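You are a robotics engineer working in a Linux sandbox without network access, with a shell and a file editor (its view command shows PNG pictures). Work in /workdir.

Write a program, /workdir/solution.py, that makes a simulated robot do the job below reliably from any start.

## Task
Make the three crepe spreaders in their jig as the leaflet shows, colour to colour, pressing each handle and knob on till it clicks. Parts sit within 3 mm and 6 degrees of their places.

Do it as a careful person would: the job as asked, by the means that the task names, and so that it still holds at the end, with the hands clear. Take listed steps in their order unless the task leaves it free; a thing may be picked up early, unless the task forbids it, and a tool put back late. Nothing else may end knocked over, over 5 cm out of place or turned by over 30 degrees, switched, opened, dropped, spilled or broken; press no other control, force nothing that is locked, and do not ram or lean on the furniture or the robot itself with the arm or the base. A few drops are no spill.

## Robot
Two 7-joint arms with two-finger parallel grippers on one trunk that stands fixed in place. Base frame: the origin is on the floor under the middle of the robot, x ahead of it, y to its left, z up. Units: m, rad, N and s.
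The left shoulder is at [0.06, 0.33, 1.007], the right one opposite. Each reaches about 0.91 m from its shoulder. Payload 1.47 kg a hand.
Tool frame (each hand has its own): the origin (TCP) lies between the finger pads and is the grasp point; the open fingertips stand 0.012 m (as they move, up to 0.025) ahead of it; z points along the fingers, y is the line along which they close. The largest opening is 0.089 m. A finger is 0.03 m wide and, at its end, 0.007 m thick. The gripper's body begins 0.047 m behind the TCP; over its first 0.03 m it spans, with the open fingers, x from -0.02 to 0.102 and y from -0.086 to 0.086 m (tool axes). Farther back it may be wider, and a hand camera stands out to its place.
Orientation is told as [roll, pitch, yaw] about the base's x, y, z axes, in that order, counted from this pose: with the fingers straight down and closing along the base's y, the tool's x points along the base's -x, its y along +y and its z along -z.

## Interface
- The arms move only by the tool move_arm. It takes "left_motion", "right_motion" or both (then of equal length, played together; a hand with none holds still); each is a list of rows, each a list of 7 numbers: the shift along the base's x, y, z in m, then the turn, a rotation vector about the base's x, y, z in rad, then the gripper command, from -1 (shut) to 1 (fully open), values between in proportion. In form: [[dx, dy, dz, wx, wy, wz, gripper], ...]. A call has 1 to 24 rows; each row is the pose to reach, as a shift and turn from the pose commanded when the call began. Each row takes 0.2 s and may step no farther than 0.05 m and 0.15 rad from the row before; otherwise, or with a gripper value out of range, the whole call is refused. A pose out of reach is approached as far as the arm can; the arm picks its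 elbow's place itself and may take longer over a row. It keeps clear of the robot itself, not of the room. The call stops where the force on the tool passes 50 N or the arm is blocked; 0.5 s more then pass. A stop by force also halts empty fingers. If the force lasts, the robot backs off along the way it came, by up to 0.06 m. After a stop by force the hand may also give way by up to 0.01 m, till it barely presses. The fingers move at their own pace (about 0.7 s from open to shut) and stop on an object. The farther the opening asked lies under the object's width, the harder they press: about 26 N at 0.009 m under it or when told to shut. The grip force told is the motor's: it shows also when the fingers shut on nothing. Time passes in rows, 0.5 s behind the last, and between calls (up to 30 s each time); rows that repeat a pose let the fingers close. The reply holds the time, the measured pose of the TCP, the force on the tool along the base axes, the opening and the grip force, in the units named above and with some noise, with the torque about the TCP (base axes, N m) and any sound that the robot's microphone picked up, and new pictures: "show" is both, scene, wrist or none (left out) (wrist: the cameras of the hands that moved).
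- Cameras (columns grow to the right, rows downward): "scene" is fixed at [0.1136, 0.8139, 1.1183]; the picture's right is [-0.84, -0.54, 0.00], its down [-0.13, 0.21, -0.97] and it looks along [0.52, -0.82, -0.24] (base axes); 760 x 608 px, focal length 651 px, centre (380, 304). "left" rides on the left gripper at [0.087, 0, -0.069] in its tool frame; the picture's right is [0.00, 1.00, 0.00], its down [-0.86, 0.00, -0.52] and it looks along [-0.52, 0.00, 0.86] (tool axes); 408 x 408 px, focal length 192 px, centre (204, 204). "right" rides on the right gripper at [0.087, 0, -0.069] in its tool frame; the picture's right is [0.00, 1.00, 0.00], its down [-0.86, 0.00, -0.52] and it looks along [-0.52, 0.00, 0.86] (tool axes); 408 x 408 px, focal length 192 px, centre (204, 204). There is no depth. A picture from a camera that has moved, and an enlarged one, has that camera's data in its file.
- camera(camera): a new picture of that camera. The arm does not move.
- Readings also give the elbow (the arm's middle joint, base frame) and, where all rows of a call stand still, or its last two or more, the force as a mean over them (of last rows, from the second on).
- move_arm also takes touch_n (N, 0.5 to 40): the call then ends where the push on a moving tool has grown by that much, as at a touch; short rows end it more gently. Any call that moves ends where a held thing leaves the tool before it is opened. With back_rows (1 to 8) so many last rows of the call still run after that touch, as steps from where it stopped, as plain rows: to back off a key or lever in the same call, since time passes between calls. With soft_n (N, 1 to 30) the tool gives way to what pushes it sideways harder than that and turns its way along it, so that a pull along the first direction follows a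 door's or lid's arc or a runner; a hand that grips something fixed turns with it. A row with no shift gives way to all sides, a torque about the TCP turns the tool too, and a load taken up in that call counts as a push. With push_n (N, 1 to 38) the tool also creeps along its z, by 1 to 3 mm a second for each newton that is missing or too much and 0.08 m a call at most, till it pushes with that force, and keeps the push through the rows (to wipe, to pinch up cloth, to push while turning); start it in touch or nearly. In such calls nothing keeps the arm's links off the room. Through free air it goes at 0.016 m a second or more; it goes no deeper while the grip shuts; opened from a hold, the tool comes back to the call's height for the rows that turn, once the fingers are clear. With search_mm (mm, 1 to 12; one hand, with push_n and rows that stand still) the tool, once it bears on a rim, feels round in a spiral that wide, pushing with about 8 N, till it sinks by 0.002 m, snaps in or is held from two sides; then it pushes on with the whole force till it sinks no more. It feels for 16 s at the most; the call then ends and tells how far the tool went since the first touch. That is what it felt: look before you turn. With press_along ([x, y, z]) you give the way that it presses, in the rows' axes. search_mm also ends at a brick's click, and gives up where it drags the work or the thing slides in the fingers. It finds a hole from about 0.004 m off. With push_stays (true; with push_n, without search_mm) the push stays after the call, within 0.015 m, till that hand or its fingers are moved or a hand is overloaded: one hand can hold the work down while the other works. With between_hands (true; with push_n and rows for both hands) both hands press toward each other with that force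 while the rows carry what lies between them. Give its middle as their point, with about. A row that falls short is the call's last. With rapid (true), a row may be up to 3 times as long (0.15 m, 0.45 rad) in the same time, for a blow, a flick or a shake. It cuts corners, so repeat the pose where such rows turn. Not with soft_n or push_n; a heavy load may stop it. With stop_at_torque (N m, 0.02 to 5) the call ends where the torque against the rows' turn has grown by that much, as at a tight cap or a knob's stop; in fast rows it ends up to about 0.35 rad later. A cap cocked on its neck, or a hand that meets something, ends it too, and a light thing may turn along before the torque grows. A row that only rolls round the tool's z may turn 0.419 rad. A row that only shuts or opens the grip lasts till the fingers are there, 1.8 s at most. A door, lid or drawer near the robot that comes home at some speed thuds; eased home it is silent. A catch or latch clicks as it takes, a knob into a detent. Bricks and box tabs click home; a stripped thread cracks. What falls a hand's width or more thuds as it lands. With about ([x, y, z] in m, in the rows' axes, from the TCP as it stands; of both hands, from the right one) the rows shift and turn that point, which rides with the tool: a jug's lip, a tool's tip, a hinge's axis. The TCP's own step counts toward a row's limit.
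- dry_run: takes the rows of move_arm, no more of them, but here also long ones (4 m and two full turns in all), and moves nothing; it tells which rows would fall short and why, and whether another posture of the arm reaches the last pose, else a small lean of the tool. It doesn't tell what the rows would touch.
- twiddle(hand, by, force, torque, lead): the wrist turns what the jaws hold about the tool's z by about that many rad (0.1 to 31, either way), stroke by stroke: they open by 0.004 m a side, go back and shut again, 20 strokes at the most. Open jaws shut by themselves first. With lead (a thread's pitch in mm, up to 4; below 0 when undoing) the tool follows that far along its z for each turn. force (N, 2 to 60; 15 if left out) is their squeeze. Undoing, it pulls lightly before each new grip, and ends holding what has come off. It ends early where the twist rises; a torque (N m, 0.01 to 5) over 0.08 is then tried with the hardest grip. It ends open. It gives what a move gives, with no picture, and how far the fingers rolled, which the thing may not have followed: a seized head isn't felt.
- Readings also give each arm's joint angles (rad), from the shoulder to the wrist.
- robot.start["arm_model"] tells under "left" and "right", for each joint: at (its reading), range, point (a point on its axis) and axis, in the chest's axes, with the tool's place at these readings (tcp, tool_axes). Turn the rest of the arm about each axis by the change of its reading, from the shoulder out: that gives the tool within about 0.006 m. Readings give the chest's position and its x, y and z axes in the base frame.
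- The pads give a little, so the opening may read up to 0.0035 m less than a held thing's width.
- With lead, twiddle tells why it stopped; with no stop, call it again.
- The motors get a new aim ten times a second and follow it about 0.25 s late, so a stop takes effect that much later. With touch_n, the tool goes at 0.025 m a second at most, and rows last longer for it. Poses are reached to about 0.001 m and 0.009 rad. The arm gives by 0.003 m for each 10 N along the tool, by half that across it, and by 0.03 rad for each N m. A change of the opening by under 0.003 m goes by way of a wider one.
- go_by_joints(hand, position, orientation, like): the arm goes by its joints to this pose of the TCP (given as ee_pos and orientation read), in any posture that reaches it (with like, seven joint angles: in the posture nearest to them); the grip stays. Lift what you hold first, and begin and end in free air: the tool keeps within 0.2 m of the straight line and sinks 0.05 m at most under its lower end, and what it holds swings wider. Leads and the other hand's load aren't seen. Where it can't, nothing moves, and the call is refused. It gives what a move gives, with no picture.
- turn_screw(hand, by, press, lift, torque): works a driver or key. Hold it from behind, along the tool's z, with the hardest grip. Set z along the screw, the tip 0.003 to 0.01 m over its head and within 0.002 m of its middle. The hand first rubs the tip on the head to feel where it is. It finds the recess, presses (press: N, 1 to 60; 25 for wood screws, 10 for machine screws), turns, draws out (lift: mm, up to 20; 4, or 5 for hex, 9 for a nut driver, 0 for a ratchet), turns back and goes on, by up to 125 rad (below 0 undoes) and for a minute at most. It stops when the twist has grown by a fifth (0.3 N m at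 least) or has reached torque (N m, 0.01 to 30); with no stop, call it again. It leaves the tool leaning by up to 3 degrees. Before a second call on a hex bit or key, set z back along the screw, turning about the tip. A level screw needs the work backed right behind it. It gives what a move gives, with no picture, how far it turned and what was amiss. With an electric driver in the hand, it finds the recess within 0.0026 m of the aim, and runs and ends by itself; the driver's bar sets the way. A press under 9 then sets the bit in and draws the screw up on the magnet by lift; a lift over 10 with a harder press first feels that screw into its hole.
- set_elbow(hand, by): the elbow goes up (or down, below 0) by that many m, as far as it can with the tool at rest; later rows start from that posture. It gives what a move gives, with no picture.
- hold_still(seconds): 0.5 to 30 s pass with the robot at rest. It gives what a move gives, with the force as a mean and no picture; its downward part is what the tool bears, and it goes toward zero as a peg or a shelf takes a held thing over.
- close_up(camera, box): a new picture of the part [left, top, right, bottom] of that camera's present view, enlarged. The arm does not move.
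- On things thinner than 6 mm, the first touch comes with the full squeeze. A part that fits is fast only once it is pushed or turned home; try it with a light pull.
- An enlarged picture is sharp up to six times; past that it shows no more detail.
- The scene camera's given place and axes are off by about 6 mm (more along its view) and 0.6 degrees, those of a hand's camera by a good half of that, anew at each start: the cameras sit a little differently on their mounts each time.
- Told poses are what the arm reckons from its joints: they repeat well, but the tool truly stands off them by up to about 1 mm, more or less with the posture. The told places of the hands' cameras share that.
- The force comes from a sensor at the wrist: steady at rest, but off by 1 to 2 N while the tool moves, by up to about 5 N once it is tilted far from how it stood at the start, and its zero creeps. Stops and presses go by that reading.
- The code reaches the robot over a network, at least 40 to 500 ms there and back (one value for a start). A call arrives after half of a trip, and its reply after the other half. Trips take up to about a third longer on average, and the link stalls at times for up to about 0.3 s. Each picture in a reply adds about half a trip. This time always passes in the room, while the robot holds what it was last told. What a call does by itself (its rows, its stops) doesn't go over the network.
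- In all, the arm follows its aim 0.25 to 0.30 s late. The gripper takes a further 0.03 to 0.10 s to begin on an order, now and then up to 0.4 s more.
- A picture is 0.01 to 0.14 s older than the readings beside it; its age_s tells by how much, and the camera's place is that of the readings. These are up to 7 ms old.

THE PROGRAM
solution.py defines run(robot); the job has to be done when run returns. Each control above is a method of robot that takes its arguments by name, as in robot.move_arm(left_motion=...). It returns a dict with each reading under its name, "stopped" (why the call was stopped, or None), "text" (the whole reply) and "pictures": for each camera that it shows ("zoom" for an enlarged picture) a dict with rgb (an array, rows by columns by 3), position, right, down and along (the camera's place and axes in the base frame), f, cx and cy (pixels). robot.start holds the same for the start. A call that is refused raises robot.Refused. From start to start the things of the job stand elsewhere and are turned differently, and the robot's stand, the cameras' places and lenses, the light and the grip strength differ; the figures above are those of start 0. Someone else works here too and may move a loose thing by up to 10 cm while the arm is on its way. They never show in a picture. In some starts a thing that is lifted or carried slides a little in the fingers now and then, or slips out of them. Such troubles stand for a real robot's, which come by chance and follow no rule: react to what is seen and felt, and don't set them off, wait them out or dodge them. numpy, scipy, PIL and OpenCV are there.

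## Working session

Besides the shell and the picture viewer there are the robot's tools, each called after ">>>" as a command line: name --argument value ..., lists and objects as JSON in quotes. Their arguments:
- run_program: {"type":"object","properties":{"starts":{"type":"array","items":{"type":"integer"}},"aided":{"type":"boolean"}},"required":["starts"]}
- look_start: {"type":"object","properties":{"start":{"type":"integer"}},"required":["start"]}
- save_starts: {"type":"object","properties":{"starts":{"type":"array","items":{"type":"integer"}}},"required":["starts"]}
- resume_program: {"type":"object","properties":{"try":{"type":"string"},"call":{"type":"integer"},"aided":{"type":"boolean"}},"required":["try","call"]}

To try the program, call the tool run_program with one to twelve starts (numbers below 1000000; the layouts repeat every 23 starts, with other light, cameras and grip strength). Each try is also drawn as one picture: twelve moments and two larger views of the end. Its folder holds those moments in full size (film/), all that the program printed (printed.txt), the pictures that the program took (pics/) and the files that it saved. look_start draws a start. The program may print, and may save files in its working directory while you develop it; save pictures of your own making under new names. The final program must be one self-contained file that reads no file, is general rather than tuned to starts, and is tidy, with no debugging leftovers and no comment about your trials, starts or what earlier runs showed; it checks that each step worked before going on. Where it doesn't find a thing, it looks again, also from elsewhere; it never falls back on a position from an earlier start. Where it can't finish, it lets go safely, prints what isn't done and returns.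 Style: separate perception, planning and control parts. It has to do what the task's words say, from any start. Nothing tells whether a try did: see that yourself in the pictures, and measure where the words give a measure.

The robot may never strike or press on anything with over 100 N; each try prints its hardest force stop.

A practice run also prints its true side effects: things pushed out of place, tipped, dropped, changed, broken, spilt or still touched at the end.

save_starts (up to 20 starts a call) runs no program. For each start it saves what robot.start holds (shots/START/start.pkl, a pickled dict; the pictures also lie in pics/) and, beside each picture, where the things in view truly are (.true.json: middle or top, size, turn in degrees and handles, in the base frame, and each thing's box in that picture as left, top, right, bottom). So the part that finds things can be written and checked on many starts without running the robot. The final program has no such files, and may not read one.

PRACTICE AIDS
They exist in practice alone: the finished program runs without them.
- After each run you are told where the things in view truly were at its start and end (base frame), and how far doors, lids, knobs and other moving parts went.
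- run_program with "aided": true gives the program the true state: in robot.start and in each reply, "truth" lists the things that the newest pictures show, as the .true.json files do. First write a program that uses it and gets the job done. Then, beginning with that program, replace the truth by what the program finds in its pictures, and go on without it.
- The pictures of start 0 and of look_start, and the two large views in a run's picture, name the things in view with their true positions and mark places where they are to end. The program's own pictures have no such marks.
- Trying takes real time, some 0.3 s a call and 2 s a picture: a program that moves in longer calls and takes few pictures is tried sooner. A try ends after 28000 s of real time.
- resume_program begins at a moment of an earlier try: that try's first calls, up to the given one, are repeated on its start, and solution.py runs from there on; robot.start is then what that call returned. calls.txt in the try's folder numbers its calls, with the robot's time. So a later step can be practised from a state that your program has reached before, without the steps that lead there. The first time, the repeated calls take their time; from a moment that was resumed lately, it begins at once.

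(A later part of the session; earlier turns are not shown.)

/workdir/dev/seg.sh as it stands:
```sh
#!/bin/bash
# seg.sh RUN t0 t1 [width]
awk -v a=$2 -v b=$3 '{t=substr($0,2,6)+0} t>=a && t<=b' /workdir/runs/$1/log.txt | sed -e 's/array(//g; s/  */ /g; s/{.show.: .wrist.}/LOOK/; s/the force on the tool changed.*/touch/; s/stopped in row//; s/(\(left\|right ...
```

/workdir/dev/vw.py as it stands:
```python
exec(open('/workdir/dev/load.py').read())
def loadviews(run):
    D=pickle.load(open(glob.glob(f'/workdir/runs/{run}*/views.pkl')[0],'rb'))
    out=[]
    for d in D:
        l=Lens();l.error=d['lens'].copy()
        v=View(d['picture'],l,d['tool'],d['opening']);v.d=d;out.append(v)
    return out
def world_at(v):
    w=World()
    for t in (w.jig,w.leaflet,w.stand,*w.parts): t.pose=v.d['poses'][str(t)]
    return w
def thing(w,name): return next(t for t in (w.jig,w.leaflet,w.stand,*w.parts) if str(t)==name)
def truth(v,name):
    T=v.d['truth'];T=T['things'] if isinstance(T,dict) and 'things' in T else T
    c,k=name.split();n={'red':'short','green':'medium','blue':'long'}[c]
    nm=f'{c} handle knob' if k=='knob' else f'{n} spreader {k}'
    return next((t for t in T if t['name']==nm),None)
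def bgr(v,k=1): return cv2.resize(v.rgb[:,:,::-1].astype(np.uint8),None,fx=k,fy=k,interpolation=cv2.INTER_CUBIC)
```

```bash
cd /workdir; dev/seg.sh 017_start87 245 560 190
```

```text
[ 245.6] #120 l 1 [0. 0. 0.] LOOK p=[0.627, 0.3333, 0.8065] w=0.022 F=[0.1, -0.3, -0.1] 
[ 245.6] find_held green bar v[25] p=[0.6269 0.3333 0.7991] z=[-0.003 0. 1. ] yaw=101.1 sup=0.88 pnt=0.51 n=179 e=0.25 TRUE c=[0.626, 0.333, 0.79] tilt=0 err=[ 1. 0.3 -0.9] (1.3s)
[ 245.6] INSERT
[ 245.6] BRING
[ 249.5] #122 l 10 [ 7.1 -153.6 44.2] p=[0.6336, 0.1794, 0.8509] w=0.022 F=[0.1, -0.5, -0.4] q=[ 0.16 0.53 0.11 1.66 -0.07 0.95 -0.39] 
[ 249.5] DROP green bar 9 21 [0.6336 0.1794 0.8509]
[ 251.0] #123 l 3 [0. 0. 0.] p=[0.6338, 0.1795, 0.8512] w=0.0376 F=[0.1, -0.3, 0.1] 
[ 252.6] #124 l 3 [0. 0. 0.] p=[0.6338, 0.1795, 0.8511] w=0.0 F=[0.1, -0.1, 0.2] 
[ 252.6] PRINT green bar: it slipped out
[ 252.6] FREE_HANDS
[ 252.6] RELEASE
[ 254.0] #125 l 2 [0. 0. 0.] p=[0.6338, 0.1795, 0.8511] w=0.0423 F=[0.1, -0.2, 0.1] 
[ 256.0] #126 l 6 [ 0. 0. 65.] p=[0.6342, 0.179, 0.9163] w=0.0423 F=[0.2, -0.3, 0.3] 
[ 256.0] FIT_PART green bar
[ 256.0] FIND green bar
[ 259.0] #128 l 9 [ 0. 0. 143.7] p=[0.6341, 0.1798, 1.0598] w=0.0423 F=[0.0, -0.1, 0.1] 
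[ 260.8] #129 l J p=[0.5795, 0.1944, 1.0598] w=0.0423 F=[0.7, 0.0, -0.1] q=[ 0.16 -0.1 0.09 2.03 0.02 0.81 -0.01] 
[ 262.2] #130 l 2 [0. 0. 0.] p=[0.5795, 0.1938, 1.0604] w=0.0884 F=[0.8, 0.0, -0.1] 
[ 264.4] #131 l 8 [ -0.2 -0.1 -82.8] p=[0.5795, 0.1936, 0.9771] w=0.0884 F=[0.6, -0.2, -0.2] 
[ 265.2] #132 l 1 [0. 0. 0.] LOOK p=[0.5796, 0.1936, 0.9775] w=0.0884 F=[0.8, -0.1, -0.1] 
[ 265.2] find_anyhow green bar v[26] p=[0.6345 0.1859 0.7532] z=[0.073 0.995 0.07 ] yaw=-3.7 sup=1.00 pnt=0.85 n=69 e=0.09 TRUE c=[0.631, 0.175, 0.751] tilt=90 err=[2.7 1. 1.5] (3.9s)
[ 270.6] #134 l 7 [ 0. 0. 82.5] p=[0.5789, 0.1935, 1.0601] w=0.0884 F=[0.5, -0.3, -0.1] 
[ 273.8] #135 l J p=[0.5424, 0.2333, 1.0608] w=0.0884 F=[0.6, 0.5, -0.4] q=[-0.23 -0.08 0.04 2.12 -2.08 -0.66 1.66] 
[ 276.8] #136 l 12 [ 0.4 -0. -227.3] p=[0.5433, 0.2333, 0.8322] w=0.0884 F=[0.8, 0.4, -0.4] q=[-0.12 0.41 -0.02 2.6 -0.78 -0.81 0.13] 
[ 277.7] #137 l 1 [0. 0. 0.] LOOK p=[0.5434, 0.2335, 0.8327] w=0.0884 F=[0.6, 0.3, -0.4] 
[ 277.7] find_anyhow green bar v[27] p=[0.6315 0.167 0.7553] z=[-0.081 -0.997 0.005] yaw=175.3 sup=1.00 pnt=0.85 n=97 e=0.12 TRUE c=[0.631, 0.175, 0.751] tilt=90 err=[1.3 1.9 4.3] (2.9s)
[ 277.7] fit_sightings green bar ([0.6327, 0.176 , 0.7513]), [0.068, 0.996, 0.055])) TRUE c=[0.631, 0.175, 0.751] tilt=90
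[ 277.7] PICK green bar None (0.1s)
[ 277.7] REARRANGE green bar
[ 277.7] PICK green bar None (4.1s)
[ 277.7] PICK green bar ('left', [-0.07, -0.01]), [ 0. , -0.0221, -0.0055]), 0.042, [0.13, 0.41, 0.09, 1.24, 0.11, 1.48, 0.14])) (2.5s)
[ 287.9] #139 l 11 [ 0. 0. 227.3] p=[0.543, 0.2333, 1.06] w=0.0884 F=[0.4, 0.2, -0.4] q=[-0.24 -0.08 0.05 2.12 -2.07 -0.66 1.66] 
[ 292.1] #140 l J p=[0.6334, 0.1784, 1.0607] w=0.0884 F=[-0.4, -0.3, 0.1] q=[0.14 0.41 0.09 1.24 0.11 1.48 0.14] 
[ 293.5] #141 l 2 [0. 0. 0.] p=[0.6329, 0.1789, 1.0599] w=0.0416 F=[-0.2, -0.5, 0.5] 
[ 296.3] #142 l 11 [ 0.2 0.3 -221.4] p=[0.6332, 0.1798, 0.8383] w=0.0416 F=[0.0, -0.4, 0.1] q=[0.13 0.54 0.09 1.69 0.12 0.9 0.07] 
[ 297.1] #143 l 1 [0. 0. 0.] LOOK p=[0.6334, 0.1798, 0.8388] w=0.0416 F=[0.1, -0.4, 0.4] 
[ 297.1] find_again green bar v[28] p=[0.6301 0.1862 0.7514] z=[0.066 0.996 0.053] yaw=-3.7 sup=0.92 pnt=0.77 n=106 e=0.34 TRUE c=[0.631, 0.175, 0.751] tilt=90 err=[-1.5 1.3 -0.1] (0.0s)
[ 300.6] #144 l 14 [ -3.5 -0.2 -65.6] {'touch_n': 6} p=[0.6297, 0.1787, 0.7734] w=0.0416 F=[0.2, -0.8, 0.3] q=[0.13 0.64 0.1 1.73 0.13 0.77 0.04] 
[ 302.4] #145 l 2 [0. 0. 0.] p=[0.6314, 0.1805, 0.7753] w=0.02 F=[0.2, 0.4, 4.1] 
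[ 303.8] #146 l 4 [ 0. 0. 40.] p=[0.6295, 0.1793, 0.8127] w=0.02 F=[0.0, -1.0, -0.5] 
[ 304.6] #147 l 1 [0. 0. 0.] LOOK p=[0.6297, 0.1792, 0.8129] w=0.02 F=[-0.1, -1.0, -0.4] 
[ 304.6] find_held green bar v[29] p=[0.6318 0.1858 0.7874] z=[ 0.066 0.986 -0.152] yaw=-3.7 sup=1.00 pnt=0.85 n=130 e=0.17 TRUE c=[0.63, 0.175, 0.79] tilt=99 err=[ 1.2 1. -1.1] (0.6s)
[ 304.6] SET_DOWN
[ 308.9] #149 l 11 [-2.3 73.7 73.8] p=[0.6274, 0.2527, 0.8874] w=0.02 F=[0.9, 0.1, -0.3] q=[ 0.34 0.22 -0.2 2.2 -0.28 0.28 0.82] 
[ 310.0] #150 l J p=[0.6272, 0.2633, 0.8871] w=0.02 F=[0.8, 0.5, -0.3] q=[ 0.43 0.21 -0.32 2.23 -0.46 0.24 1.04] 
[ 311.1] #151 l J p=[0.6265, 0.2738, 0.8866] w=0.02 F=[0.9, 1.0, -0.2] q=[ 0.56 0.22 -0.47 2.24 -0.71 0.22 1.34] 
[ 312.2] #152 l J p=[0.6261, 0.2846, 0.8873] w=0.02 F=[1.1, 0.8, 0.1] q=[ 0.66 0.24 -0.59 2.23 -0.93 0.24 1.61] 
[ 316.4] #153 l 18 [ -4.5 147.3 -30.6] p=[0.6221, 0.4314, 0.8563] w=0.02 F=[0.1, 3.3, 3.4] q=[ 0.78 1.06 -0.7 1.6 -0.88 1.34 2.34] 
[ 318.3] #154 l 6 [ -0.5 0.5 -29.6] {'touch_n': 6} p=[0.6215, 0.4318, 0.8266] w=0.02 F=[0.2, 3.6, 3.5] 
[ 320.7] #155 l 8 [ 0. 0. -14.9] {'touch_n': 4} p=[0.6214, 0.432, 0.8145] w=0.02 F=[0.5, 3.1, 4.2] STOP  8 : touch
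[ 320.7] RELEASE
[ 321.9] #156 l 2 [0. 0. 0.] p=[0.6214, 0.432, 0.8146] w=0.0416 F=[0.5, 3.2, 3.4] 
[ 323.8] #157 l 6 [ 0.1 -45.2 46.7] p=[0.6217, 0.387, 0.8612] w=0.0416 F=[0.0, 3.5, 3.5] 
[ 323.8] FIND green bar
[ 327.1] #159 l 11 [ 0. 0. 198.8] p=[0.6213, 0.3875, 1.0597] w=0.0416 F=[0.0, 3.4, 3.8] q=[ 0.94 0.72 -0.82 1.59 -0.98 1.53 2.05] 
[ 330.2] #160 l J p=[0.5184, 0.4335, 1.0605] w=0.0416 F=[1.2, 0.4, 0.5] q=[-0.19 -0.46 -0.03 2.48 -0.04 0.46 0.02] 
[ 331.7] #161 l 2 [0. 0. 0.] p=[0.5187, 0.4332, 1.0606] w=0.0888 F=[1.6, 0.8, 0.1] 
[ 333.7] #162 l 7 [ -0. 0. -103.3] p=[0.5185, 0.4334, 0.9565] w=0.0888 F=[1.3, 0.6, 0.5] 
[ 334.5] #163 l 1 [0. 0. 0.] LOOK p=[0.5186, 0.4334, 0.9569] w=0.0888 F=[1.5, 0.6, 0.3] 
[ 334.5] find_anyhow green bar v[30] p=[0.6304 0.4548 0.8183] z=[1. 0.006 0.01 ] yaw=-178.1 sup=1.00 pnt=0.85 n=44 e=0.15 TRUE c=[0.621, 0.454, 0.815] tilt=90 err=[-0.6 0.8 3.2] (1.7s)
[ 338.6] #165 l 7 [ 0. 0. 103.1] p=[0.5185, 0.4332, 1.06] w=0.0888 F=[1.1, 0.8, 0.3] 
[ 341.4] #166 l J p=[0.5356, 0.3632, 1.0597] w=0.0888 F=[1.4, 2.6, 1.7] q=[ 0.13 0.15 0.37 2.16 1.7 -1.15 -0.93] 
[ 344.0] #167 l 10 [ 0.1 0.9 -189.6] p=[0.5356, 0.3648, 0.8703] w=0.0888 F=[1.6, 2.7, 2.0] q=[ 0.28 0.6 0.21 2.33 1.36 -1.21 -0.26] 
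[ 344.8] #168 l 1 [0. 0. 0.] LOOK p=[0.5356, 0.3648, 0.8705] w=0.0888 F=[1.4, 2.6, 2.1] 
[ 344.8] find_anyhow green bar v[31] p=[0.63 0.4547 0.8164] z=[0.999 0.04 0.016] yaw=-139.2 sup=1.00 pnt=0.85 n=83 e=0.19 TRUE c=[0.621, 0.454, 0.815] tilt=90 err=[-1. 0.3 1.2] (2.0s)
[ 344.8] fit_sightings green bar ([0.6208, 0.4551, 0.8154]), [1. , 0.012, 0.006])) TRUE c=[0.621, 0.454, 0.815] tilt=90
[ 344.8] FIT_PART green bar
[ 344.8] PICK green bar None (0.1s)
[ 344.8] REARRANGE green bar
[ 344.8] PICK green bar None (0.7s)
[ 344.8] PICK green bar ('left', [0.01, 1.18]), [ 0.0011, -0. , -0.0285]), 0.042, [-0.41, -0.18, -0.2 , 2.6 , -1.03, -0.64, 0.63])) (6.6s)
[ 357.2] #170 l 9 [ 0. 0. 189.5] p=[0.5354, 0.3652, 1.0601] w=0.0888 F=[1.4, 2.7, 1.7] 
[ 361.1] #171 l J p=[0.5421, 0.4541, 1.0601] w=0.0888 F=[1.3, 1.7, 0.5] q=[-0.37 -0.18 -0.24 2.6 -1.03 -0.63 0.62] 
[ 362.5] #172 l 2 [0. 0. 0.] p=[0.5423, 0.4541, 1.06] w=0.042 F=[1.3, 2.0, 0.4] 
[ 365.7] #173 l 13 [ -0. 0. -218.7] p=[0.5423, 0.4536, 0.8414] w=0.042 F=[1.3, 2.0, 0.1] q=[-0.34 0.63 -0.14 2.62 -0.45 -1.31 0.02] 
[ 366.5] #174 l 1 [0. 0. 0.] LOOK p=[0.5422, 0.4538, 0.8416] w=0.042 F=[1.1, 1.8, 0.4] 
[ 366.5] find_again green bar v[32] p=[0.6315 0.4554 0.8153] z=[1. 0.007 0.006] yaw=-175.7 sup=1.00 pnt=0.85 n=105 e=0.16 TRUE c=[0.621, 0.454, 0.815] tilt=90 err=[0.5 1.3 0.3] (0.0s)
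[ 370.0] #175 l 14 [ 60.7 1.4 -25.4] {'touch_n': 6} p=[0.6033, 0.4554, 0.8155] w=0.042 F=[0.9, 1.7, 0.4] q=[-0.32 0.76 -0.09 2.39 -0.41 -1.21 0.06] 
[ 371.4] #176 l 2 [0. 0. 0.] p=[0.603, 0.4553, 0.8162] w=0.022 F=[1.1, 1.6, 0.3] 
[ 372.8] #177 l 4 [ 0. 0. 40.] p=[0.6027, 0.4559, 0.856] w=0.022 F=[1.3, 1.9, -0.3] 
[ 373.6] #178 l 1 [0. 0. 0.] LOOK p=[0.6029, 0.4558, 0.8563] w=0.022 F=[1.4, 1.8, -0.4] 
[ 373.6] find_held green bar v[33] p=[0.6316 0.456 0.8553] z=[1. 0.006 0.003] yaw=127.0 sup=0.94 pnt=0.79 n=119 e=0.25 TRUE c=[0.621, 0.455, 0.856] tilt=90 err=[ 0.6 0.9 -0.7] (0.6s)
[ 373.6] SET_DOWN
[ 379.1] #180 l 11 [ 0. 0. 242.7] p=[0.6029, 0.4559, 1.0992] w=0.022 F=[1.1, 1.7, -0.3] q=[-0.42 -0.07 -0.13 2.31 -1.2 -0.54 0.92] 
[ 380.3] #181 l J p=[0.6037, 0.4548, 1.0987] w=0.022 F=[1.7, 2.0, 0.0] q=[-0.42 -0.13 -0.06 2.41 -0.89 -0.44 0.7 ] 
[ 381.8] #182 l J p=[0.6057, 0.454, 1.0995] w=0.022 F=[1.8, 1.9, 0.0] q=[-0.54 -0.17 0.2 2.49 -0.38 -0.39 0.34] 
[ 383.2] #183 l J p=[0.6065, 0.4531, 1.0992] w=0.022 F=[1.3, 2.3, 0.5] q=[-0.83 -0.21 0.62 2.5 0.09 -0.37 0.06] 
[ 384.5] #184 l J p=[0.6083, 0.4521, 1.0992] w=0.022 F=[1.6, 2.6, 0.9] q=[-1.17 -0.28 1.03 2.48 0.36 -0.34 -0.02] 
[ 385.6] #185 l J p=[0.609, 0.4513, 1.0987] w=0.022 F=[1.7, 2.5, 0.7] q=[-1.38 -0.43 1.25 2.44 0.47 -0.27 0.05] 
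[ 386.4] #186 l 1 [ 1.4 -0.6 0.3] p=[0.6105, 0.4519, 1.1001] w=0.022 F=[1.1, 2.9, 1.5] 
[ 387.4] #187 l J p=[0.6116, 0.4503, 1.0991] w=0.022 F=[1.2, 2.6, 1.2] q=[-1.57 -0.78 1.4 2.35 0.7 -0.03 0.17] 
[ 388.4] #188 l J p=[0.6131, 0.4491, 1.0995] w=0.022 F=[1.4, 3.0, 1.4] q=[-1.62 -0.95 1.4 2.3 0.72 0.11 0.28] 
[ 389.4] #189 l J p=[0.6141, 0.4482, 1.0993] w=0.022 F=[1.1, 2.7, 1.2] q=[-1.66 -1.1 1.39 2.25 0.72 0.25 0.4 ] 
[ 394.7] #190 l 23 [ 13.8 -9.5 -240.3] p=[0.6281, 0.4386, 0.8583] w=0.022 F=[0.1, 2.0, 3.0] q=[-2.3 -1.72 1.52 1.22 0.55 1.57 1.58] 
[ 396.5] #191 l 6 [ -0.2 0.1 -29.3] {'touch_n': 6} p=[0.6278, 0.4386, 0.8296] w=0.022 F=[0.0, 1.9, 2.7] 
[ 398.7] #192 l 8 [ 0. 0. -15.6] {'touch_n': 4} p=[0.6277, 0.4385, 0.8152] w=0.022 F=[-0.4, 1.6, 5.6] 
[ 399.5] #193 l 1 [-0.1 -0.1 1.2] p=[0.6277, 0.4385, 0.8152] w=0.022 F=[0.0, 2.2, 4.3] 
[ 399.5] RELEASE
[ 400.7] #194 l 2 [0. 0. 0.] p=[0.6277, 0.4385, 0.8152] w=0.0416 F=[0.0, 1.8, 3.2] 
[ 402.7] #195 l 6 [ 21.7 -55.9 25. ] p=[0.6498, 0.3826, 0.8403] w=0.0416 F=[0.1, 2.1, 3.0] 
[ 402.7] FIND green bar
[ 406.1] #197 l 11 [-49.8 0. 219.7] p=[0.5996, 0.3827, 1.0603] w=0.0416 F=[0.0, 1.8, 3.1] q=[-2.22 -1.46 1.33 1.16 0.35 1.78 1.37] 
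[ 409.2] #198 l J p=[0.5669, 0.4432, 1.06] w=0.0416 F=[0.9, 0.0, 0.7] q=[-0.17 -0.16 -0.04 2.09 -0.02 0.82 0.01] 
[ 410.9] #199 l 2 [0. 0. 0.] p=[0.5667, 0.4433, 1.0602] w=0.0888 F=[1.1, 0.1, 0.2] 
[ 413.1] #200 l 8 [ -0.7 0.3 -82.6] p=[0.5658, 0.4435, 0.9778] w=0.0888 F=[1.3, 0.3, 0.0] 
[ 413.9] #201 l 1 [0. 0. 0.] LOOK p=[0.5657, 0.4435, 0.9775] w=0.0888 F=[1.0, 0.5, 0.1] 
[ 413.9] find_anyhow green bar v[34] p=[0.7464 0.6225 0.7751] z=[ 0.029 0.155 -0.988] yaw=-0.8 sup=0.93 pnt=0.78 n=76 e=0.25 TRUE c=[0.621, 0.456, 0.815] tilt=90 err=[125.2 165. -30.1] (1.5s
[ 418.1] #203 l 7 [ 0. 0. 82.5] p=[0.5651, 0.4437, 1.0605] w=0.0888 F=[1.0, 0.5, 0.1] 
[ 420.6] #204 l J p=[0.6997, 0.5849, 1.0599] w=0.0888 F=[1.1, 0.7, 0.6] q=[-0.23 0.46 -0.15 1.3 -0.08 1.01 0.38] 
[ 423.8] #205 l 9 [ 4. 0.3 -152.4] p=[0.7039, 0.5858, 0.9077] w=0.0888 F=[0.8, 0.3, 0.4] 
[ 424.6] #206 l 1 [0. 0. 0.] LOOK p=[0.7042, 0.5856, 0.9081] w=0.0888 F=[0.9, 0.6, 0.5] 
[ 424.6] find_anyhow green bar v[35] None TRUE c=[0.621, 0.456, 0.815] tilt=90 (0.7s)
[ 428.1] #208 l 8 [ -4.2 0. 151.9] p=[0.7, 0.5855, 1.0594] w=0.0888 F=[0.8, 0.4, 0.5] 
[ 430.8] #209 l J p=[0.6227, 0.6085, 1.0608] w=0.0888 F=[1.5, 2.0, 0.3] q=[-0.77 0.27 -0.02 1.96 -1.37 -0.63 1. ] 
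[ 434.2] #210 l 13 [ -0.1 -0.1 -224. ] p=[0.6226, 0.6081, 0.8367] w=0.0888 F=[1.2, 2.0, 0.4] q=[-0.66 0.78 -0.07 2.09 -0.72 -0.97 0.24] 
[ 435.1] #211 l 1 [0. 0. 0.] LOOK p=[0.6224, 0.6086, 0.8365] w=0.0888 F=[1.2, 1.9, 0.3] 
[ 435.1] find_anyhow green bar v[36] None TRUE c=[0.621, 0.456, 0.815] tilt=90 (1.0s)
[ 439.2] #213 l 10 [ 0. 0. 223.5] p=[0.6228, 0.6085, 1.0601] w=0.0888 F=[1.3, 2.2, 0.4] q=[-0.8 0.28 0. 1.96 -1.38 -0.64 1.01] 
[ 442.8] #214 l J p=[0.6976, 0.6481, 1.0605] w=0.0888 F=[0.7, 0.1, -0.3] q=[-0.65 0.86 0.2 0.62 0.19 1.47 -1.03] 
[ 445.2] #215 l 9 [ -0.2 -0.6 -153. ] p=[0.6973, 0.6465, 0.9073] w=0.0888 F=[0.5, -0.4, -0.3] 
[ 446.0] #216 l 1 [0. 0. 0.] LOOK p=[0.6973, 0.6465, 0.9072] w=0.0888 F=[0.5, -0.5, -0.3] 
[ 446.0] find_anyhow green bar v[37] p=[0.628 0.4498 0.8122] z=[ 0.381 -0.924 0.029] yaw=45.0 sup=0.98 pnt=0.83 n=45 e=0.20 TRUE c=[0.621, 0.456, 0.815] tilt=90 err=[ 3.2 3.1 -3.1] (0.5s)
[ 446.0] fit_sightings green bar ([0.6192, 0.4528, 0.8001]), [-0.931, -0.357, 0.073])) TRUE c=[0.621, 0.456, 0.815] tilt=90
[ 446.0] FIT_PART green bar
[ 446.0] PICK green bar None (2.7s)
[ 446.0] REARRANGE green bar
[ 446.0] PICK green bar ('left', [0.37, 1.1 ]), [0.002 , 0. , 0.0108]), 0.042, [-0.07, -0.27, 0.19, 2.6 , 1.05, -0.44, -0.69])) (0.2s)
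[ 452.0] #218 l 8 [ 0. 0. 152.8] p=[0.6976, 0.6473, 1.0606] w=0.0888 F=[0.4, 0.0, -0.2] 
[ 455.2] #219 l J p=[0.5456, 0.4256, 1.0605] w=0.0888 F=[1.6, 2.5, 0.9] q=[-0.12 -0.27 0.24 2.6 1.07 -0.43 -0.7 ] 
[ 456.7] #220 l 2 [0. 0. 0.] p=[0.5457, 0.4256, 1.0605] w=0.042 F=[1.6, 2.5, 0.8] 
[ 459.7] #221 l 12 [ -0.2 0.1 -227.3] p=[0.5451, 0.4264, 0.8326] w=0.042 F=[1.7, 2.3, 0.9] q=[-0.04 0.57 -0.01 2.67 0.29 -1.19 0.09] 
[ 460.6] #222 l 1 [0. 0. 0.] LOOK p=[0.5451, 0.4262, 0.833] w=0.042 F=[1.6, 2.5, 0.7] 
[ 460.6] find_again green bar v[38] None TRUE c=[0.621, 0.456, 0.815] tilt=90 (0.0s)
[ 460.6] PRINT green bar: it isn't seen where it was
[ 460.6] FREE_HANDS
[ 460.6] FIT_PART green bar
[ 460.6] FIND green bar
[ 464.0] #224 l 11 [ 0. 0. 227.] p=[0.5455, 0.426, 1.0601] w=0.042 F=[1.4, 2.5, 0.8] q=[-0.08 -0.27 0.2 2.6 1.05 -0.44 -0.69] 
[ 466.3] #225 l J p=[0.5639, 0.441, 1.0599] w=0.042 F=[0.8, 0.3, 0.3] q=[-0.19 -0.17 -0.02 2.1 -0.01 0.81 0. ] 
[ 467.7] #226 l 2 [0. 0. 0.] p=[0.564, 0.4408, 1.0598] w=0.0888 F=[0.9, 0.2, 0.1] 
[ 469.9] #227 l 8 [ 0.2 -0.1 -82.2] p=[0.5645, 0.4406, 0.9778] w=0.0888 F=[0.7, 0.3, 0.3] 
[ 470.8] #228 l 1 [0. 0. 0.] LOOK p=[0.5646, 0.4406, 0.9782] w=0.0888 F=[0.8, 0.4, 0.3] 
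[ 470.8] find_anyhow green bar v[39] p=[0.6955 0.6371 0.7723] z=[-0.02 0.993 -0.112] yaw=1.0 sup=0.91 pnt=0.76 n=78 e=0.25 TRUE c=[0.621, 0.456, 0.815] tilt=90 err=[ 74.7 171.1 -41.6] (1.0s)
[ 473.8] #230 l 5 [ 0. 0. 81.8] p=[0.5643, 0.4408, 1.0599] w=0.0888 F=[0.9, 0.4, 0.1] 
[ 476.1] #231 l J p=[0.5829, 0.5748, 1.0602] w=0.0888 F=[1.1, 2.5, 0.6] q=[-0.31 -0.04 -0.12 2.48 0.02 -0.44 -0.02] 
[ 479.1] #232 l 12 [ 0.3 -0.2 -234.9] p=[0.5836, 0.5748, 0.8254] w=0.0888 F=[1.5, 2.7, 0.7] q=[-0.34 0.71 -0.11 2.4 -0.02 -1.11 0.08] 
[ 479.9] #233 l 1 [0. 0. 0.] LOOK p=[0.5835, 0.5747, 0.8256] w=0.0888 F=[1.6, 2.6, 0.8] 
[ 479.9] find_anyhow green bar v[40] p=[0.6376 0.608 0.8031] z=[ 0.002 -0.945 -0.326] yaw=0.2 sup=0.94 pnt=0.79 n=110 e=0.17 TRUE c=[0.621, 0.456, 0.815] tilt=90 err=[ 16.6 161.5 -8.6] (1.1s
[ 479.9] fit_sightings green bar None TRUE c=[0.621, 0.456, 0.815] tilt=90
[ 485.2] #235 l 13 [ 0. 0. 234.4] p=[0.5836, 0.574, 1.0604] w=0.0888 F=[1.8, 2.5, 0.8] q=[-0.3 -0.04 -0.13 2.48 0.02 -0.44 -0.02] 
[ 488.1] #236 l J p=[0.6208, 0.6016, 1.0602] w=0.0888 F=[0.6, 0.0, 0.7] q=[-0.33 0.41 -0.14 1.28 0. 1.31 0.31] 
[ 490.1] #237 l 7 [ -0.2 -0.3 -121.3] p=[0.6198, 0.6008, 0.9391] w=0.0888 F=[0.6, -0.1, 0.4] 
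[ 490.9] #238 l 1 [0. 0. 0.] LOOK p=[0.6198, 0.6009, 0.9392] w=0.0888 F=[0.5, -0.2, 0.5] 
[ 490.9] find_anyhow green bar v[41] None TRUE c=[0.621, 0.456, 0.815] tilt=90 (0.7s)
[ 494.0] #240 l 6 [ 0. 0. 120.8] p=[0.6202, 0.6009, 1.0603] w=0.0888 F=[0.7, 0.1, 0.7] 
[ 496.6] #241 l J p=[0.6206, 0.6336, 1.0604] w=0.0888 F=[0.3, -0.3, -0.4] q=[-0.61 0.6 0.1 0.96 0.08 1.54 -1.26] 
[ 498.7] #242 l 7 [ -0.4 -0.3 -121.5] p=[0.62, 0.6327, 0.9386] w=0.0888 F=[0.2, -0.6, 0.3] 
[ 499.5] #243 l 1 [0. 0. 0.] LOOK p=[0.6201, 0.6327, 0.9389] w=0.0888 F=[0.4, -0.8, 0.1] 
[ 499.5] find_anyhow green bar v[42] None TRUE c=[0.621, 0.456, 0.815] tilt=90 (0.8s)
[ 502.6] #245 l 6 [ 0. 0. 121.1] p=[0.6198, 0.6327, 1.0605] w=0.0888 F=[0.3, -0.4, -0.1] 
[ 506.7] #246 l J p=[0.6199, 0.4487, 1.0605] w=0.0888 F=[0.2, 0.2, 0.7] q=[ 0.04 0.34 -0.24 1.35 -0.07 1.45 1.54] 
[ 508.4] #247 l 5 [ -0. -0.3 -75.3] p=[0.6198, 0.4479, 0.9851] w=0.0888 F=[0.3, 0.0, 0.8] 
[ 509.3] #248 l 1 [0. 0. 0.] LOOK p=[0.6199, 0.448, 0.9854] w=0.0888 F=[0.3, 0.2, 0.9] 
[ 509.3] find_anyhow green bar v[43] None TRUE c=[0.621, 0.456, 0.815] tilt=90 (4.0s)
[ 513.9] #250 l 4 [ 0. 0. 74.6] p=[0.6196, 0.4474, 1.0597] w=0.0888 F=[0.2, -0.4, 0.8] 
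[ 518.2] #251 l J p=[0.6183, 0.4567, 1.06] w=0.0888 F=[0.3, -0.5, 0.2] q=[-0.36 0.34 0.1 1.35 0.12 1.45 -1.57] 
[ 519.8] #252 l 5 [ -0.3 0.4 -74.8] p=[0.6176, 0.4577, 0.9853] w=0.0888 F=[0.3, -0.6, 0.0] 
[ 520.6] #253 l 1 [0. 0. 0.] LOOK p=[0.6177, 0.4577, 0.9857] w=0.0888 F=[0.2, -0.7, -0.1] 
[ 520.6] find_anyhow green bar v[44] p=[0.6424 0.6177 0.7754] z=[ 0.005 0.563 -0.827] yaw=-0.1 sup=0.92 pnt=0.77 n=57 e=0.15 TRUE c=[0.621, 0.456, 0.815] tilt=90 err=[ 21.4 156.1 -31.3] (1.8
[ 524.2] #255 l 4 [ 0. 0. 74.3] p=[0.6176, 0.4577, 1.0596] w=0.0888 F=[0.2, -0.6, 0.0] 
[ 528.8] #256 l J p=[0.6, 0.5939, 1.0605] w=0.0888 F=[0.7, -0.4, 0.4] q=[-0.17 0.54 -0.36 1.07 0.04 1.59 1.77] 
[ 531.2] #257 l 9 [ 57.1 -0.1 -144.4] p=[0.6574, 0.5936, 0.9152] w=0.0888 F=[-0.1, -0.1, 0.7] 
[ 532.0] #258 l 1 [0. 0. 0.] LOOK p=[0.6573, 0.5937, 0.9157] w=0.0888 F=[-0.1, -0.1, 1.1] 
[ 532.0] find_anyhow green bar v[45] None TRUE c=[0.621, 0.456, 0.815] tilt=90 (1.0s)
[ 535.8] #260 l 8 [-57.3 0. 144.3] p=[0.5994, 0.5944, 1.0601] w=0.0888 F=[0.5, -0.3, 0.9] 
[ 537.8] #261 l J p=[0.6524, 0.4886, 1.0604] w=0.0888 F=[0.9, 2.7, 3.1] q=[ 0.81 0.8 -1.1 1.44 -0.47 1.25 1.69] 
[ 540.7] #262 l 11 [ -0.1 -0.3 -224.9] p=[0.6569, 0.4931, 0.8883] w=0.0888 F=[-0.6, 2.0, 9.5] q=[ 0.73 1.02 -0.96 1.54 -0.41 1.06 1.9 ] STOP  11 : the force on the tool passed its limit at 6
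[ 543.6] #264 l 10 [ 0. 0. 171.7] p=[0.6563, 0.4933, 1.0607] w=0.0888 F=[0.5, 2.5, 3.3] q=[ 0.78 0.81 -1.09 1.42 -0.48 1.25 1.68] 
[ 544.8] #265 l J p=[0.6512, 0.5047, 1.0599] w=0.0888 F=[0.6, 1.6, 2.4] q=[ 0.58 0.6 -0.81 1.39 -0.5 1.3 1.66] 
[ 547.4] #266 l 10 [ -0.2 0.2 -195.3] p=[0.6523, 0.5064, 0.8743] w=0.0888 F=[-1.1, 1.8, 19.9] q=[ 0.52 0.79 -0.73 1.59 -0.46 0.99 1.87] 
[ 548.2] #267 l 1 [0. 0. 0.] LOOK p=[0.6524, 0.5062, 0.8741] w=0.0888 F=[-1.0, 1.9, 19.8] 
[ 548.2] find_anyhow green bar v[46] p=[0.5991 0.6252 0.7994] z=[0.002 0.966 0.26 ] yaw=-0.4 sup=0.84 pnt=0.69 n=87 e=0.36 TRUE c=[0.622, 0.456, 0.815] tilt=90 err=[-22.9 159.5 -18.2] (1.4s)
[ 548.2] fit_sightings green bar None TRUE c=[0.622, 0.456, 0.815] tilt=90
[ 552.4] #269 l 9 [ 0. 0. 185.9] p=[0.6501, 0.5054, 1.0507] w=0.0888 F=[0.7, 1.5, 2.1] 
[ 557.3] #270 l J p=[0.5331, 0.7209, 1.0607] w=0.0888 F=[-0.6, 0.0, -0.6] q=[-1.28 0.94 0.55 0.82 0.67 1.83 -1.8 ] 
```

```bash
cd /workdir; cat dev/sh.py; python3 dev/sh.py 017_start87 1 34 37 38 39 40 43 44 46
```

```text
exec(open('/workdir/dev/vw.py').read())
# sh.py RUN out k i j k ...   (views with model overlay of the world at that time when index has suffix o)
V=loadviews(sys.argv[1]);k=float(sys.argv[2]);ims=[]
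for a in sys.argv[3:]:
    v=V[int(a.rstrip('o'))];w=world_at(v)
    kk=k*408/v.rgb.shape[0]
    im=draw(v,[(t.shape,t.pose) for t in w.parts if t.pose is not None],kk) if a.endswith('o') else bgr(v,kk)
    cv2.putText(im,a,(5,20),0,.7,(0,255,255),2);ims.append(im)
n=max(1,int(1700//ims[0].shape[1]));S=ims[0].shape
ims=[cv2.resize(i,S[1::-1]) for i in ims]
n=min(n,len(ims))
while len(ims)%n: ims.append(np.zeros_like(ims[0]))
cv2.imwrite('/tmp/sh.png',np.vstack([np.hstack(ims[i:i+n]) for i in range(0,len(ims),n)]))
```

View /tmp/sh.png

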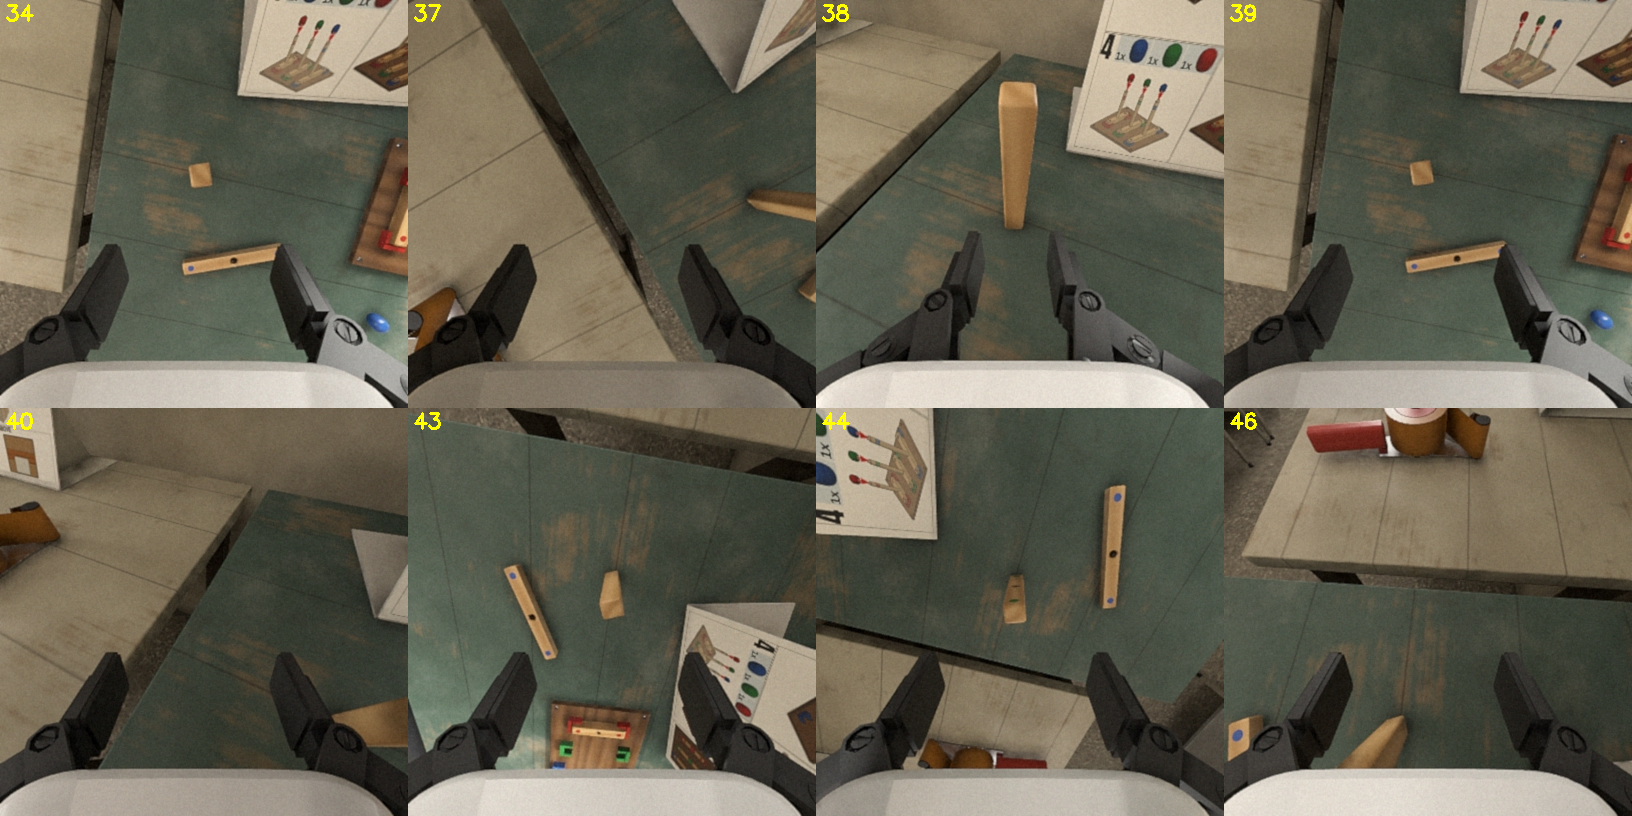

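```bash
cd /workdir; cat src/b_shapes.py
```

```text
# ======================================================================================
# Shapes
#
# A part's z points up when it is assembled, and its origin is where it meets the part
# below: the middle of a bar's top, a handle's lower shoulder, a knob's base.
# ======================================================================================

RED, GREEN, BLUE, WOOD, DARK = range(5)
COLOURS = {RED: 'red', GREEN: 'green', BLUE: 'blue'}

TABLE = 0.74
BENCH_HALF = (0.4, 0.6)
BOARD = 0.012
BOARD_HALF = (0.115, 0.135)
CRADLE_TOP = 0.026
SLOT = {RED: 0.085, GREEN: 0.0, BLUE: -0.085}
STAND_HALF = (0.08, 0.03)
STAND_TOP = 0.022
LEAFLET_WIDTH, LEAFLET_HEIGHT, LEAFLET_LEAN = 0.427, 0.295, 0.43

BAR_WIDTH, BAR_HEIGHT = 0.022, 0.020
BAR_LENGTH = {RED: 0.12, GREEN: 0.15, BLUE: 0.18}
HOLE_RADIUS = {RED: 0.0041, GREEN: 0.0051, BLUE: 0.0061}
DOT_RADIUS, DOT_INSET = 0.0055, 0.014

HANDLE_LENGTH = {RED: 0.12, GREEN: 0.14, BLUE: 0.16}
HANDLE_RADIUS = {RED: 0.0065, GREEN: 0.0075, BLUE: 0.0085}
TENON, PEG = 0.012, 0.010
BAND = (0.034, 0.018)

KNOB_PROFILE = ((0.0, 0.0094), (0.003, 0.0115), (0.009, 0.013), (0.019, 0.013),
                (0.024, 0.0114), (0.0275, 0.0079), (0.029, 0.0036))
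KNOB_RADIUS, KNOB_HEIGHT, KNOB_MIDDLE = 0.013, 0.029, 0.0145

FULL_OPENING = 0.0888
CAMERA_MOUNT = np.array([0.087, 0, -0.069])

Ring = namedtuple('Ring', 'points tangent inward facing paint')


class Shape:
    """What is known of a thing before it is seen, in its own frame.

    pieces   convex point sets with their paint; together they give the outline
    rings    painted or drilled circles on the surface
    band     (low z, high z, paint) of a stretch of the outline with another paint
    anchors  (point, paint): the middles of its patches of colour
    probes   (x, y, z, radius, paint): points for a quick test of a guessed pose
    boxes    the room it takes as an obstacle
    balls    (x, y, z, radius): the room it takes when it is carried
    glossy   whether its rim, seen from close by, mirrors the room and shows no colour of its own
    """

    def __init__(self, pieces=(), rings=(), band=None, anchors=(), probes=(), boxes=(), balls=(), glossy=False):
        self.pieces, self.rings, self.band, self.glossy = list(pieces), list(rings), band, glossy
        self.anchors = [(np.array(point, float), paint) for point, paint in anchors]
        self.probes = np.array(probes, float).reshape(-1, 5)
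        self.boxes = list(boxes)
        self.balls = np.array(balls, float).reshape(-1, 4)


def spokes(count):
    angles = np.arange(count) * 2 * np.pi / count
    return np.column_stack([np.cos(angles), np.sin(angles), np.zeros(count)])


def lathe(profile):
    return np.vstack([spokes(48) * radius + Z * z for z, radius in profile])


def flat_ring(centre, radius, paint, facing=Z):
    out = spokes(24)
    return Ring(out * radius + centre, np.cross(Z, out), -out, np.tile(facing, (24, 1)), paint)


def round_ring(z, radius, inward, paint):
    out = spokes(48)
    return Ring(out * radius + Z * z, np.cross(Z, out), np.tile(inward, (48, 1)), out, paint)


def bar_shape(colour):
    half = np.array([BAR_LENGTH[colour], BAR_WIDTH, BAR_HEIGHT]) / 2
    middle, edge = -Z * half[2], 0.002
    ball = unit(np.array([d for d in product((0, 1, 2), repeat=3) if any(d)], float))
    body = np.vstack([(half - edge + edge * ball) * signs for signs in product((-1, 1), repeat=3)])
    dots = [X * side * (half[0] - DOT_INSET) for side in (-1, 1)]
    spine = np.linspace(0.014, half[0] - 0.026, 4)
    return Shape(
        pieces=[(body + middle, WOOD)],
        rings=[flat_ring(dot, DOT_RADIUS, colour) for dot in dots]
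        + [flat_ring(-0.0015 * Z, HOLE_RADIUS[colour], DARK)],
        anchors=[(dots[1], colour)],
        probes=[(*dot, 0, colour) for dot in dots for _ in range(4)]
        + [(side * x, 0, -0.006, 0.012, WOOD) for x in spine for side in (-1, 1)],
        boxes=[(pose(middle), half)],
        balls=[(x, y, z, 0.005) for x in np.linspace(0.004 - half[0], half[0] - 0.004, 19)
               for y in (-0.0065, 0.0065) for z in (-0.015, -0.005)])


def handle_shape(colour):
    length, radius = HANDLE_LENGTH[colour], HANDLE_RADIUS[colour]
    tenon, peg = radius - 0.0027, radius - 0.0035
    low, high = length - BAND[0], length - BAND[1]
    spine = [*np.linspace(0.005, low - 0.008, 10), length - 0.011, length - 0.005]
    return Shape(
        pieces=[(lathe([(0, radius), (length, radius)]), WOOD),
                (lathe([(-TENON, tenon - 0.001), (0.0015 - TENON, tenon), (0, tenon)]), WOOD),
                (lathe([(length, peg), (length + PEG - 0.0015, peg), (length + PEG, peg - 0.001)]), WOOD)],
        rings=[round_ring(low, radius, Z, colour), round_ring(high, radius, -Z, colour)],
        band=(low, high, colour),
        anchors=[(Z * (low + high) / 2, colour)],
        probes=[(0, 0, z, radius, WOOD) for z in spine]
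        + [(0, 0, z, 0, colour) for z in np.linspace(low + 0.004, high - 0.004, 3)],
        boxes=[box((-radius, -radius, -TENON), (radius, radius, length + PEG))],
        balls=[(0, 0, z, radius) for z in np.linspace(radius, length + PEG - radius, 16)]
        + [(0, 0, tenon - TENON, tenon)])


def knob_shape(colour):
    return Shape(
        pieces=[(lathe(KNOB_PROFILE), colour)],
        anchors=[(Z * KNOB_MIDDLE, colour)],
        probes=[(*(0.008 * spoke + Z * KNOB_MIDDLE), 0, colour) for spoke in spokes(8)],
        boxes=[box((-0.012, -0.012, 0), (0.012, 0.012, KNOB_HEIGHT))],
        balls=[(0, 0, z, KNOB_RADIUS) for z in (KNOB_RADIUS, KNOB_HEIGHT - KNOB_RADIUS)],
        glossy=True)


def jig_shape():
    """A board with a U-shaped cradle for each end of each bar; origin on the table, x along the bars."""
    pieces, anchors, probes = [], [], []
    boxes = [box((-BOARD_HALF[0], -BOARD_HALF[1], 0), (*BOARD_HALF, BOARD))]
    width, side_wall, end_wall, depth, chamfer = 0.0187, 0.007, 0.0087, 0.0293, 0.0025

    def section(wall):
        return [(0, BOARD), (0, CRADLE_TOP), (wall - chamfer, CRADLE_TOP),
                (wall, CRADLE_TOP - chamfer), (wall, BOARD)]

    for colour, end in product(COLOURS, (-1, 1)):
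        x, y = BAR_LENGTH[colour] / 2 + 0.0093, SLOT[colour]
        walls = [[(end * (x - d), y + side * width, z) for side in (-1, 1) for d, z in section(end_wall)]]
        walls += [[(end * (x - e), y + side * (width - d), z)
                   for e in (end_wall, depth) for d, z in section(side_wall)] for side in (-1, 1)]
        for wall in map(np.array, walls):
            pieces.append((wall, colour))
            boxes.append(box(wall.min(0), wall.max(0)))
            probes.append((*wall.mean(0), 0, colour))
        anchors.append(((end * (x - 0.012), y, 0.021), colour))
    return Shape(pieces=pieces, anchors=anchors, probes=probes, boxes=boxes)


def leaflet_shape():
    """A card that leans back along x; origin in the middle of its lower edge."""
    face = pose(rotation=turn(Y * LEAFLET_LEAN))
    card = box((-0.002, -LEAFLET_WIDTH / 2, 0), (0.03, LEAFLET_WIDTH / 2, LEAFLET_HEIGHT))
    foot = box((0.02, -LEAFLET_WIDTH / 2, 0), (0.16, LEAFLET_WIDTH / 2, 0.03))
    return Shape(boxes=placed(face, [card]) + [foot])


def stand_shape():
    return Shape(boxes=[box((-STAND_HALF[0], -STAND_HALF[1], 0), (*STAND_HALF, STAND_TOP))])


def fingertip(opening):
    """How far the fingertips stand ahead of the TCP."""
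    return float(np.interp(opening, (0, 0.022, 0.044, 0.066, 0.089), (0.0245, 0.0245, 0.023, 0.019, 0.012)))


def gripper_boxes(opening):
    """The parts of a gripper that its own camera sees, in the tool frame."""
    inner, tip = opening / 2 - 0.0007, fingertip(opening)
    boxes = [box((-0.026, -0.052, -0.09), (0.029, 0.052, -0.046))]
    for side in (-1, 1):
        boxes.append(box((-0.016, side * inner, tip - 0.04), (0.016, side * (inner + 0.013), tip + 0.001)))
        boxes.append(box((-0.013, side * (inner + 0.002), -0.05), (0.013, side * (inner + 0.05), tip - 0.034)))
    return boxes


def gripper_balls(opening):
    """Balls that fill a gripper, in the tool frame: those of the fingers, and all others."""
    inner, tip = opening / 2, fingertip(opening)
    knuckle = 0.052 + 0.42 * opening
    fingers, body = [], []
    for side in (-1, 1):
        fingers += [(x, side * (inner + 0.0035), tip - z, 0.0035)
                    for x in np.linspace(-0.0115, 0.0115, 5) for z in (0.0035, 0.01, 0.018, 0.027, 0.036)]
        fingers += [(x, side * (inner + y), tip - 0.001, 0.001) for x in (-0.014, 0.014) for y in (0.001, 0.006)]
        fingers += [(x, side * (inner + 0.008), tip - z, 0.005) for x in (-0.004, 0.004) for z in (0.012, 0.022, 0.032)]
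        body += [(0, side * y, z, 0.01) for y, z in np.linspace(
            (inner + 0.012, tip - 0.043), (knuckle - 0.01, tip - 0.072), 4)]
    body += [(0, y, -0.07, 0.026) for y in (-0.028, -0.01, 0.01, 0.028)]
    body += [(x, y, -0.057, 0.011) for x in (-0.015, 0.015) for y in (-0.04, -0.02, 0, 0.02, 0.04)]
    body += [(0, y, z, 0.036) for y in (-0.016, 0.016) for z in (-0.095, -0.125)]
    body += [(0, 0, -0.165, 0.045), (0, 0.045, -0.165, 0.014), (0, -0.045, -0.165, 0.014), (0, 0, -0.205, 0.046)]
    body += [(-0.05, y, z, 0.016) for y in (-0.009, 0.009) for z in (-0.09, -0.11)]
    body += [(0.092, 0, -0.08, 0.023), (0.07, 0, -0.098, 0.01), (0.05, 0, -0.112, 0.01)]
    return np.array(fingers), np.array(body)


class Thing:
    """A thing on the table, and where it was last seen (None if that isn't known)."""

    def __init__(self, kind, shape, colour=None):
        self.kind, self.shape, self.colour = kind, shape, colour
        self.pose = None
        self.last_seen = np.array([0.6, 0.0, TABLE])
        self.fitted = self.clicked = False

    def __str__(self):
        return self.kind if self.colour is None else f'{COLOURS[self.colour]} {self.kind}'

    @property
    def middle(self):
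        """The middle of the thing in its own frame."""
        return self.shape.boxes[0][0][:3, 3]

    @property
    def width(self):
        return {'bar': BAR_WIDTH, 'handle': 2 * HANDLE_RADIUS[self.colour], 'knob': 2 * KNOB_RADIUS}[self.kind]

    def turned(self, at, rotation):
        """The pose with the thing's middle where it is at another, and the given rotation."""
        return pose(carry(at, self.middle), rotation) @ pose(-self.middle)

    def lying(self, rotation, height):
        """The pose in which the thing, so turned, rests at a height with its middle over the origin."""
        frame = self.turned(pose(-self.middle), rotation)
        lowest = (carry(frame, self.shape.balls[:, :3])[:, 2] - self.shape.balls[:, 3]).min()
        return shifted(frame, Z * (height - lowest))

    def rolls(self):
        """The quarter turns of a bar about its length."""
        return [self.turned(np.eye(4), turn(X * k * np.pi / 2)) for k in range(4)]

    def apart(self, a, b):
        """How far the thing's ends move between two poses, not counting turns that leave it the same."""
        half = self.shape.boxes[0][1]
        ends = self.middle + np.outer((-1, 1), np.eye(3)[half.argmax()] * half.max())
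        orders = (ends, ends[::-1]) if self.kind == 'bar' else (ends,)
        moved = min(np.linalg.norm(carry(a, ends) - carry(b, order), axis=1).max() for order in orders)
        return max(moved, np.linalg.norm(a[:3, 2] - b[:3, 2]) * half.min())


class World:
    def __init__(self):
        self.jig = Thing('jig', jig_shape())
        self.leaflet = Thing('leaflet', leaflet_shape())
        self.stand = Thing('stand', stand_shape())
        self.bars = {c: Thing('bar', bar_shape(c), c) for c in COLOURS}
        self.handles = {c: Thing('handle', handle_shape(c), c) for c in COLOURS}
        self.knobs = {c: Thing('knob', knob_shape(c), c) for c in COLOURS}
        self.parts = [*self.bars.values(), *self.handles.values(), *self.knobs.values()]

    def boxes(self, without=()):
        return [item for thing in (self.jig, self.leaflet, self.stand, *self.parts)
                if thing.pose is not None and thing not in without
                for item in placed(thing.pose, thing.shape.boxes)]

    def place_stand(self):
        """Notes the stand under the three handles, while they still make a row in it."""
        if all(handle.pose is not None for handle in self.handles.values()):
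            feet = sorted((handle.pose[:2, 3] for handle in self.handles.values()), key=lambda foot: foot[1])
            self.stand.pose = pose((*np.mean(feet, 0), TABLE), turn(Z * heading_of(feet[-1] - feet[0])))

    def bench(self):
        """The low and high corners of the bench's top; the jig is screwed to its middle."""
        middle = self.jig.pose[:2, 3]
        return middle - BENCH_HALF, middle + BENCH_HALF

    def walls(self):
        """The walls along the bench's right and far sides."""
        (_, right), (far, _) = self.bench()
        return [box((-1, right - 1, 0), (2, right, 2)), box((far, -2, 0), (far + 1, 2, 2))]

    def base_of(self, part):
        """The thing that a part is fitted to."""
        return {'bar': self.jig, 'handle': self.bars[part.colour], 'knob': self.handles[part.colour]}[part.kind]

    def seat(self, part):
        """Where a part belongs, given where the thing below it is."""
        offset = {'bar': (0, SLOT[part.colour], BOARD + BAR_HEIGHT), 'handle': (0, 0, 0),
                  'knob': (0, 0, HANDLE_LENGTH[part.colour])}[part.kind]
        return self.base_of(part).pose @ pose(offset)
```

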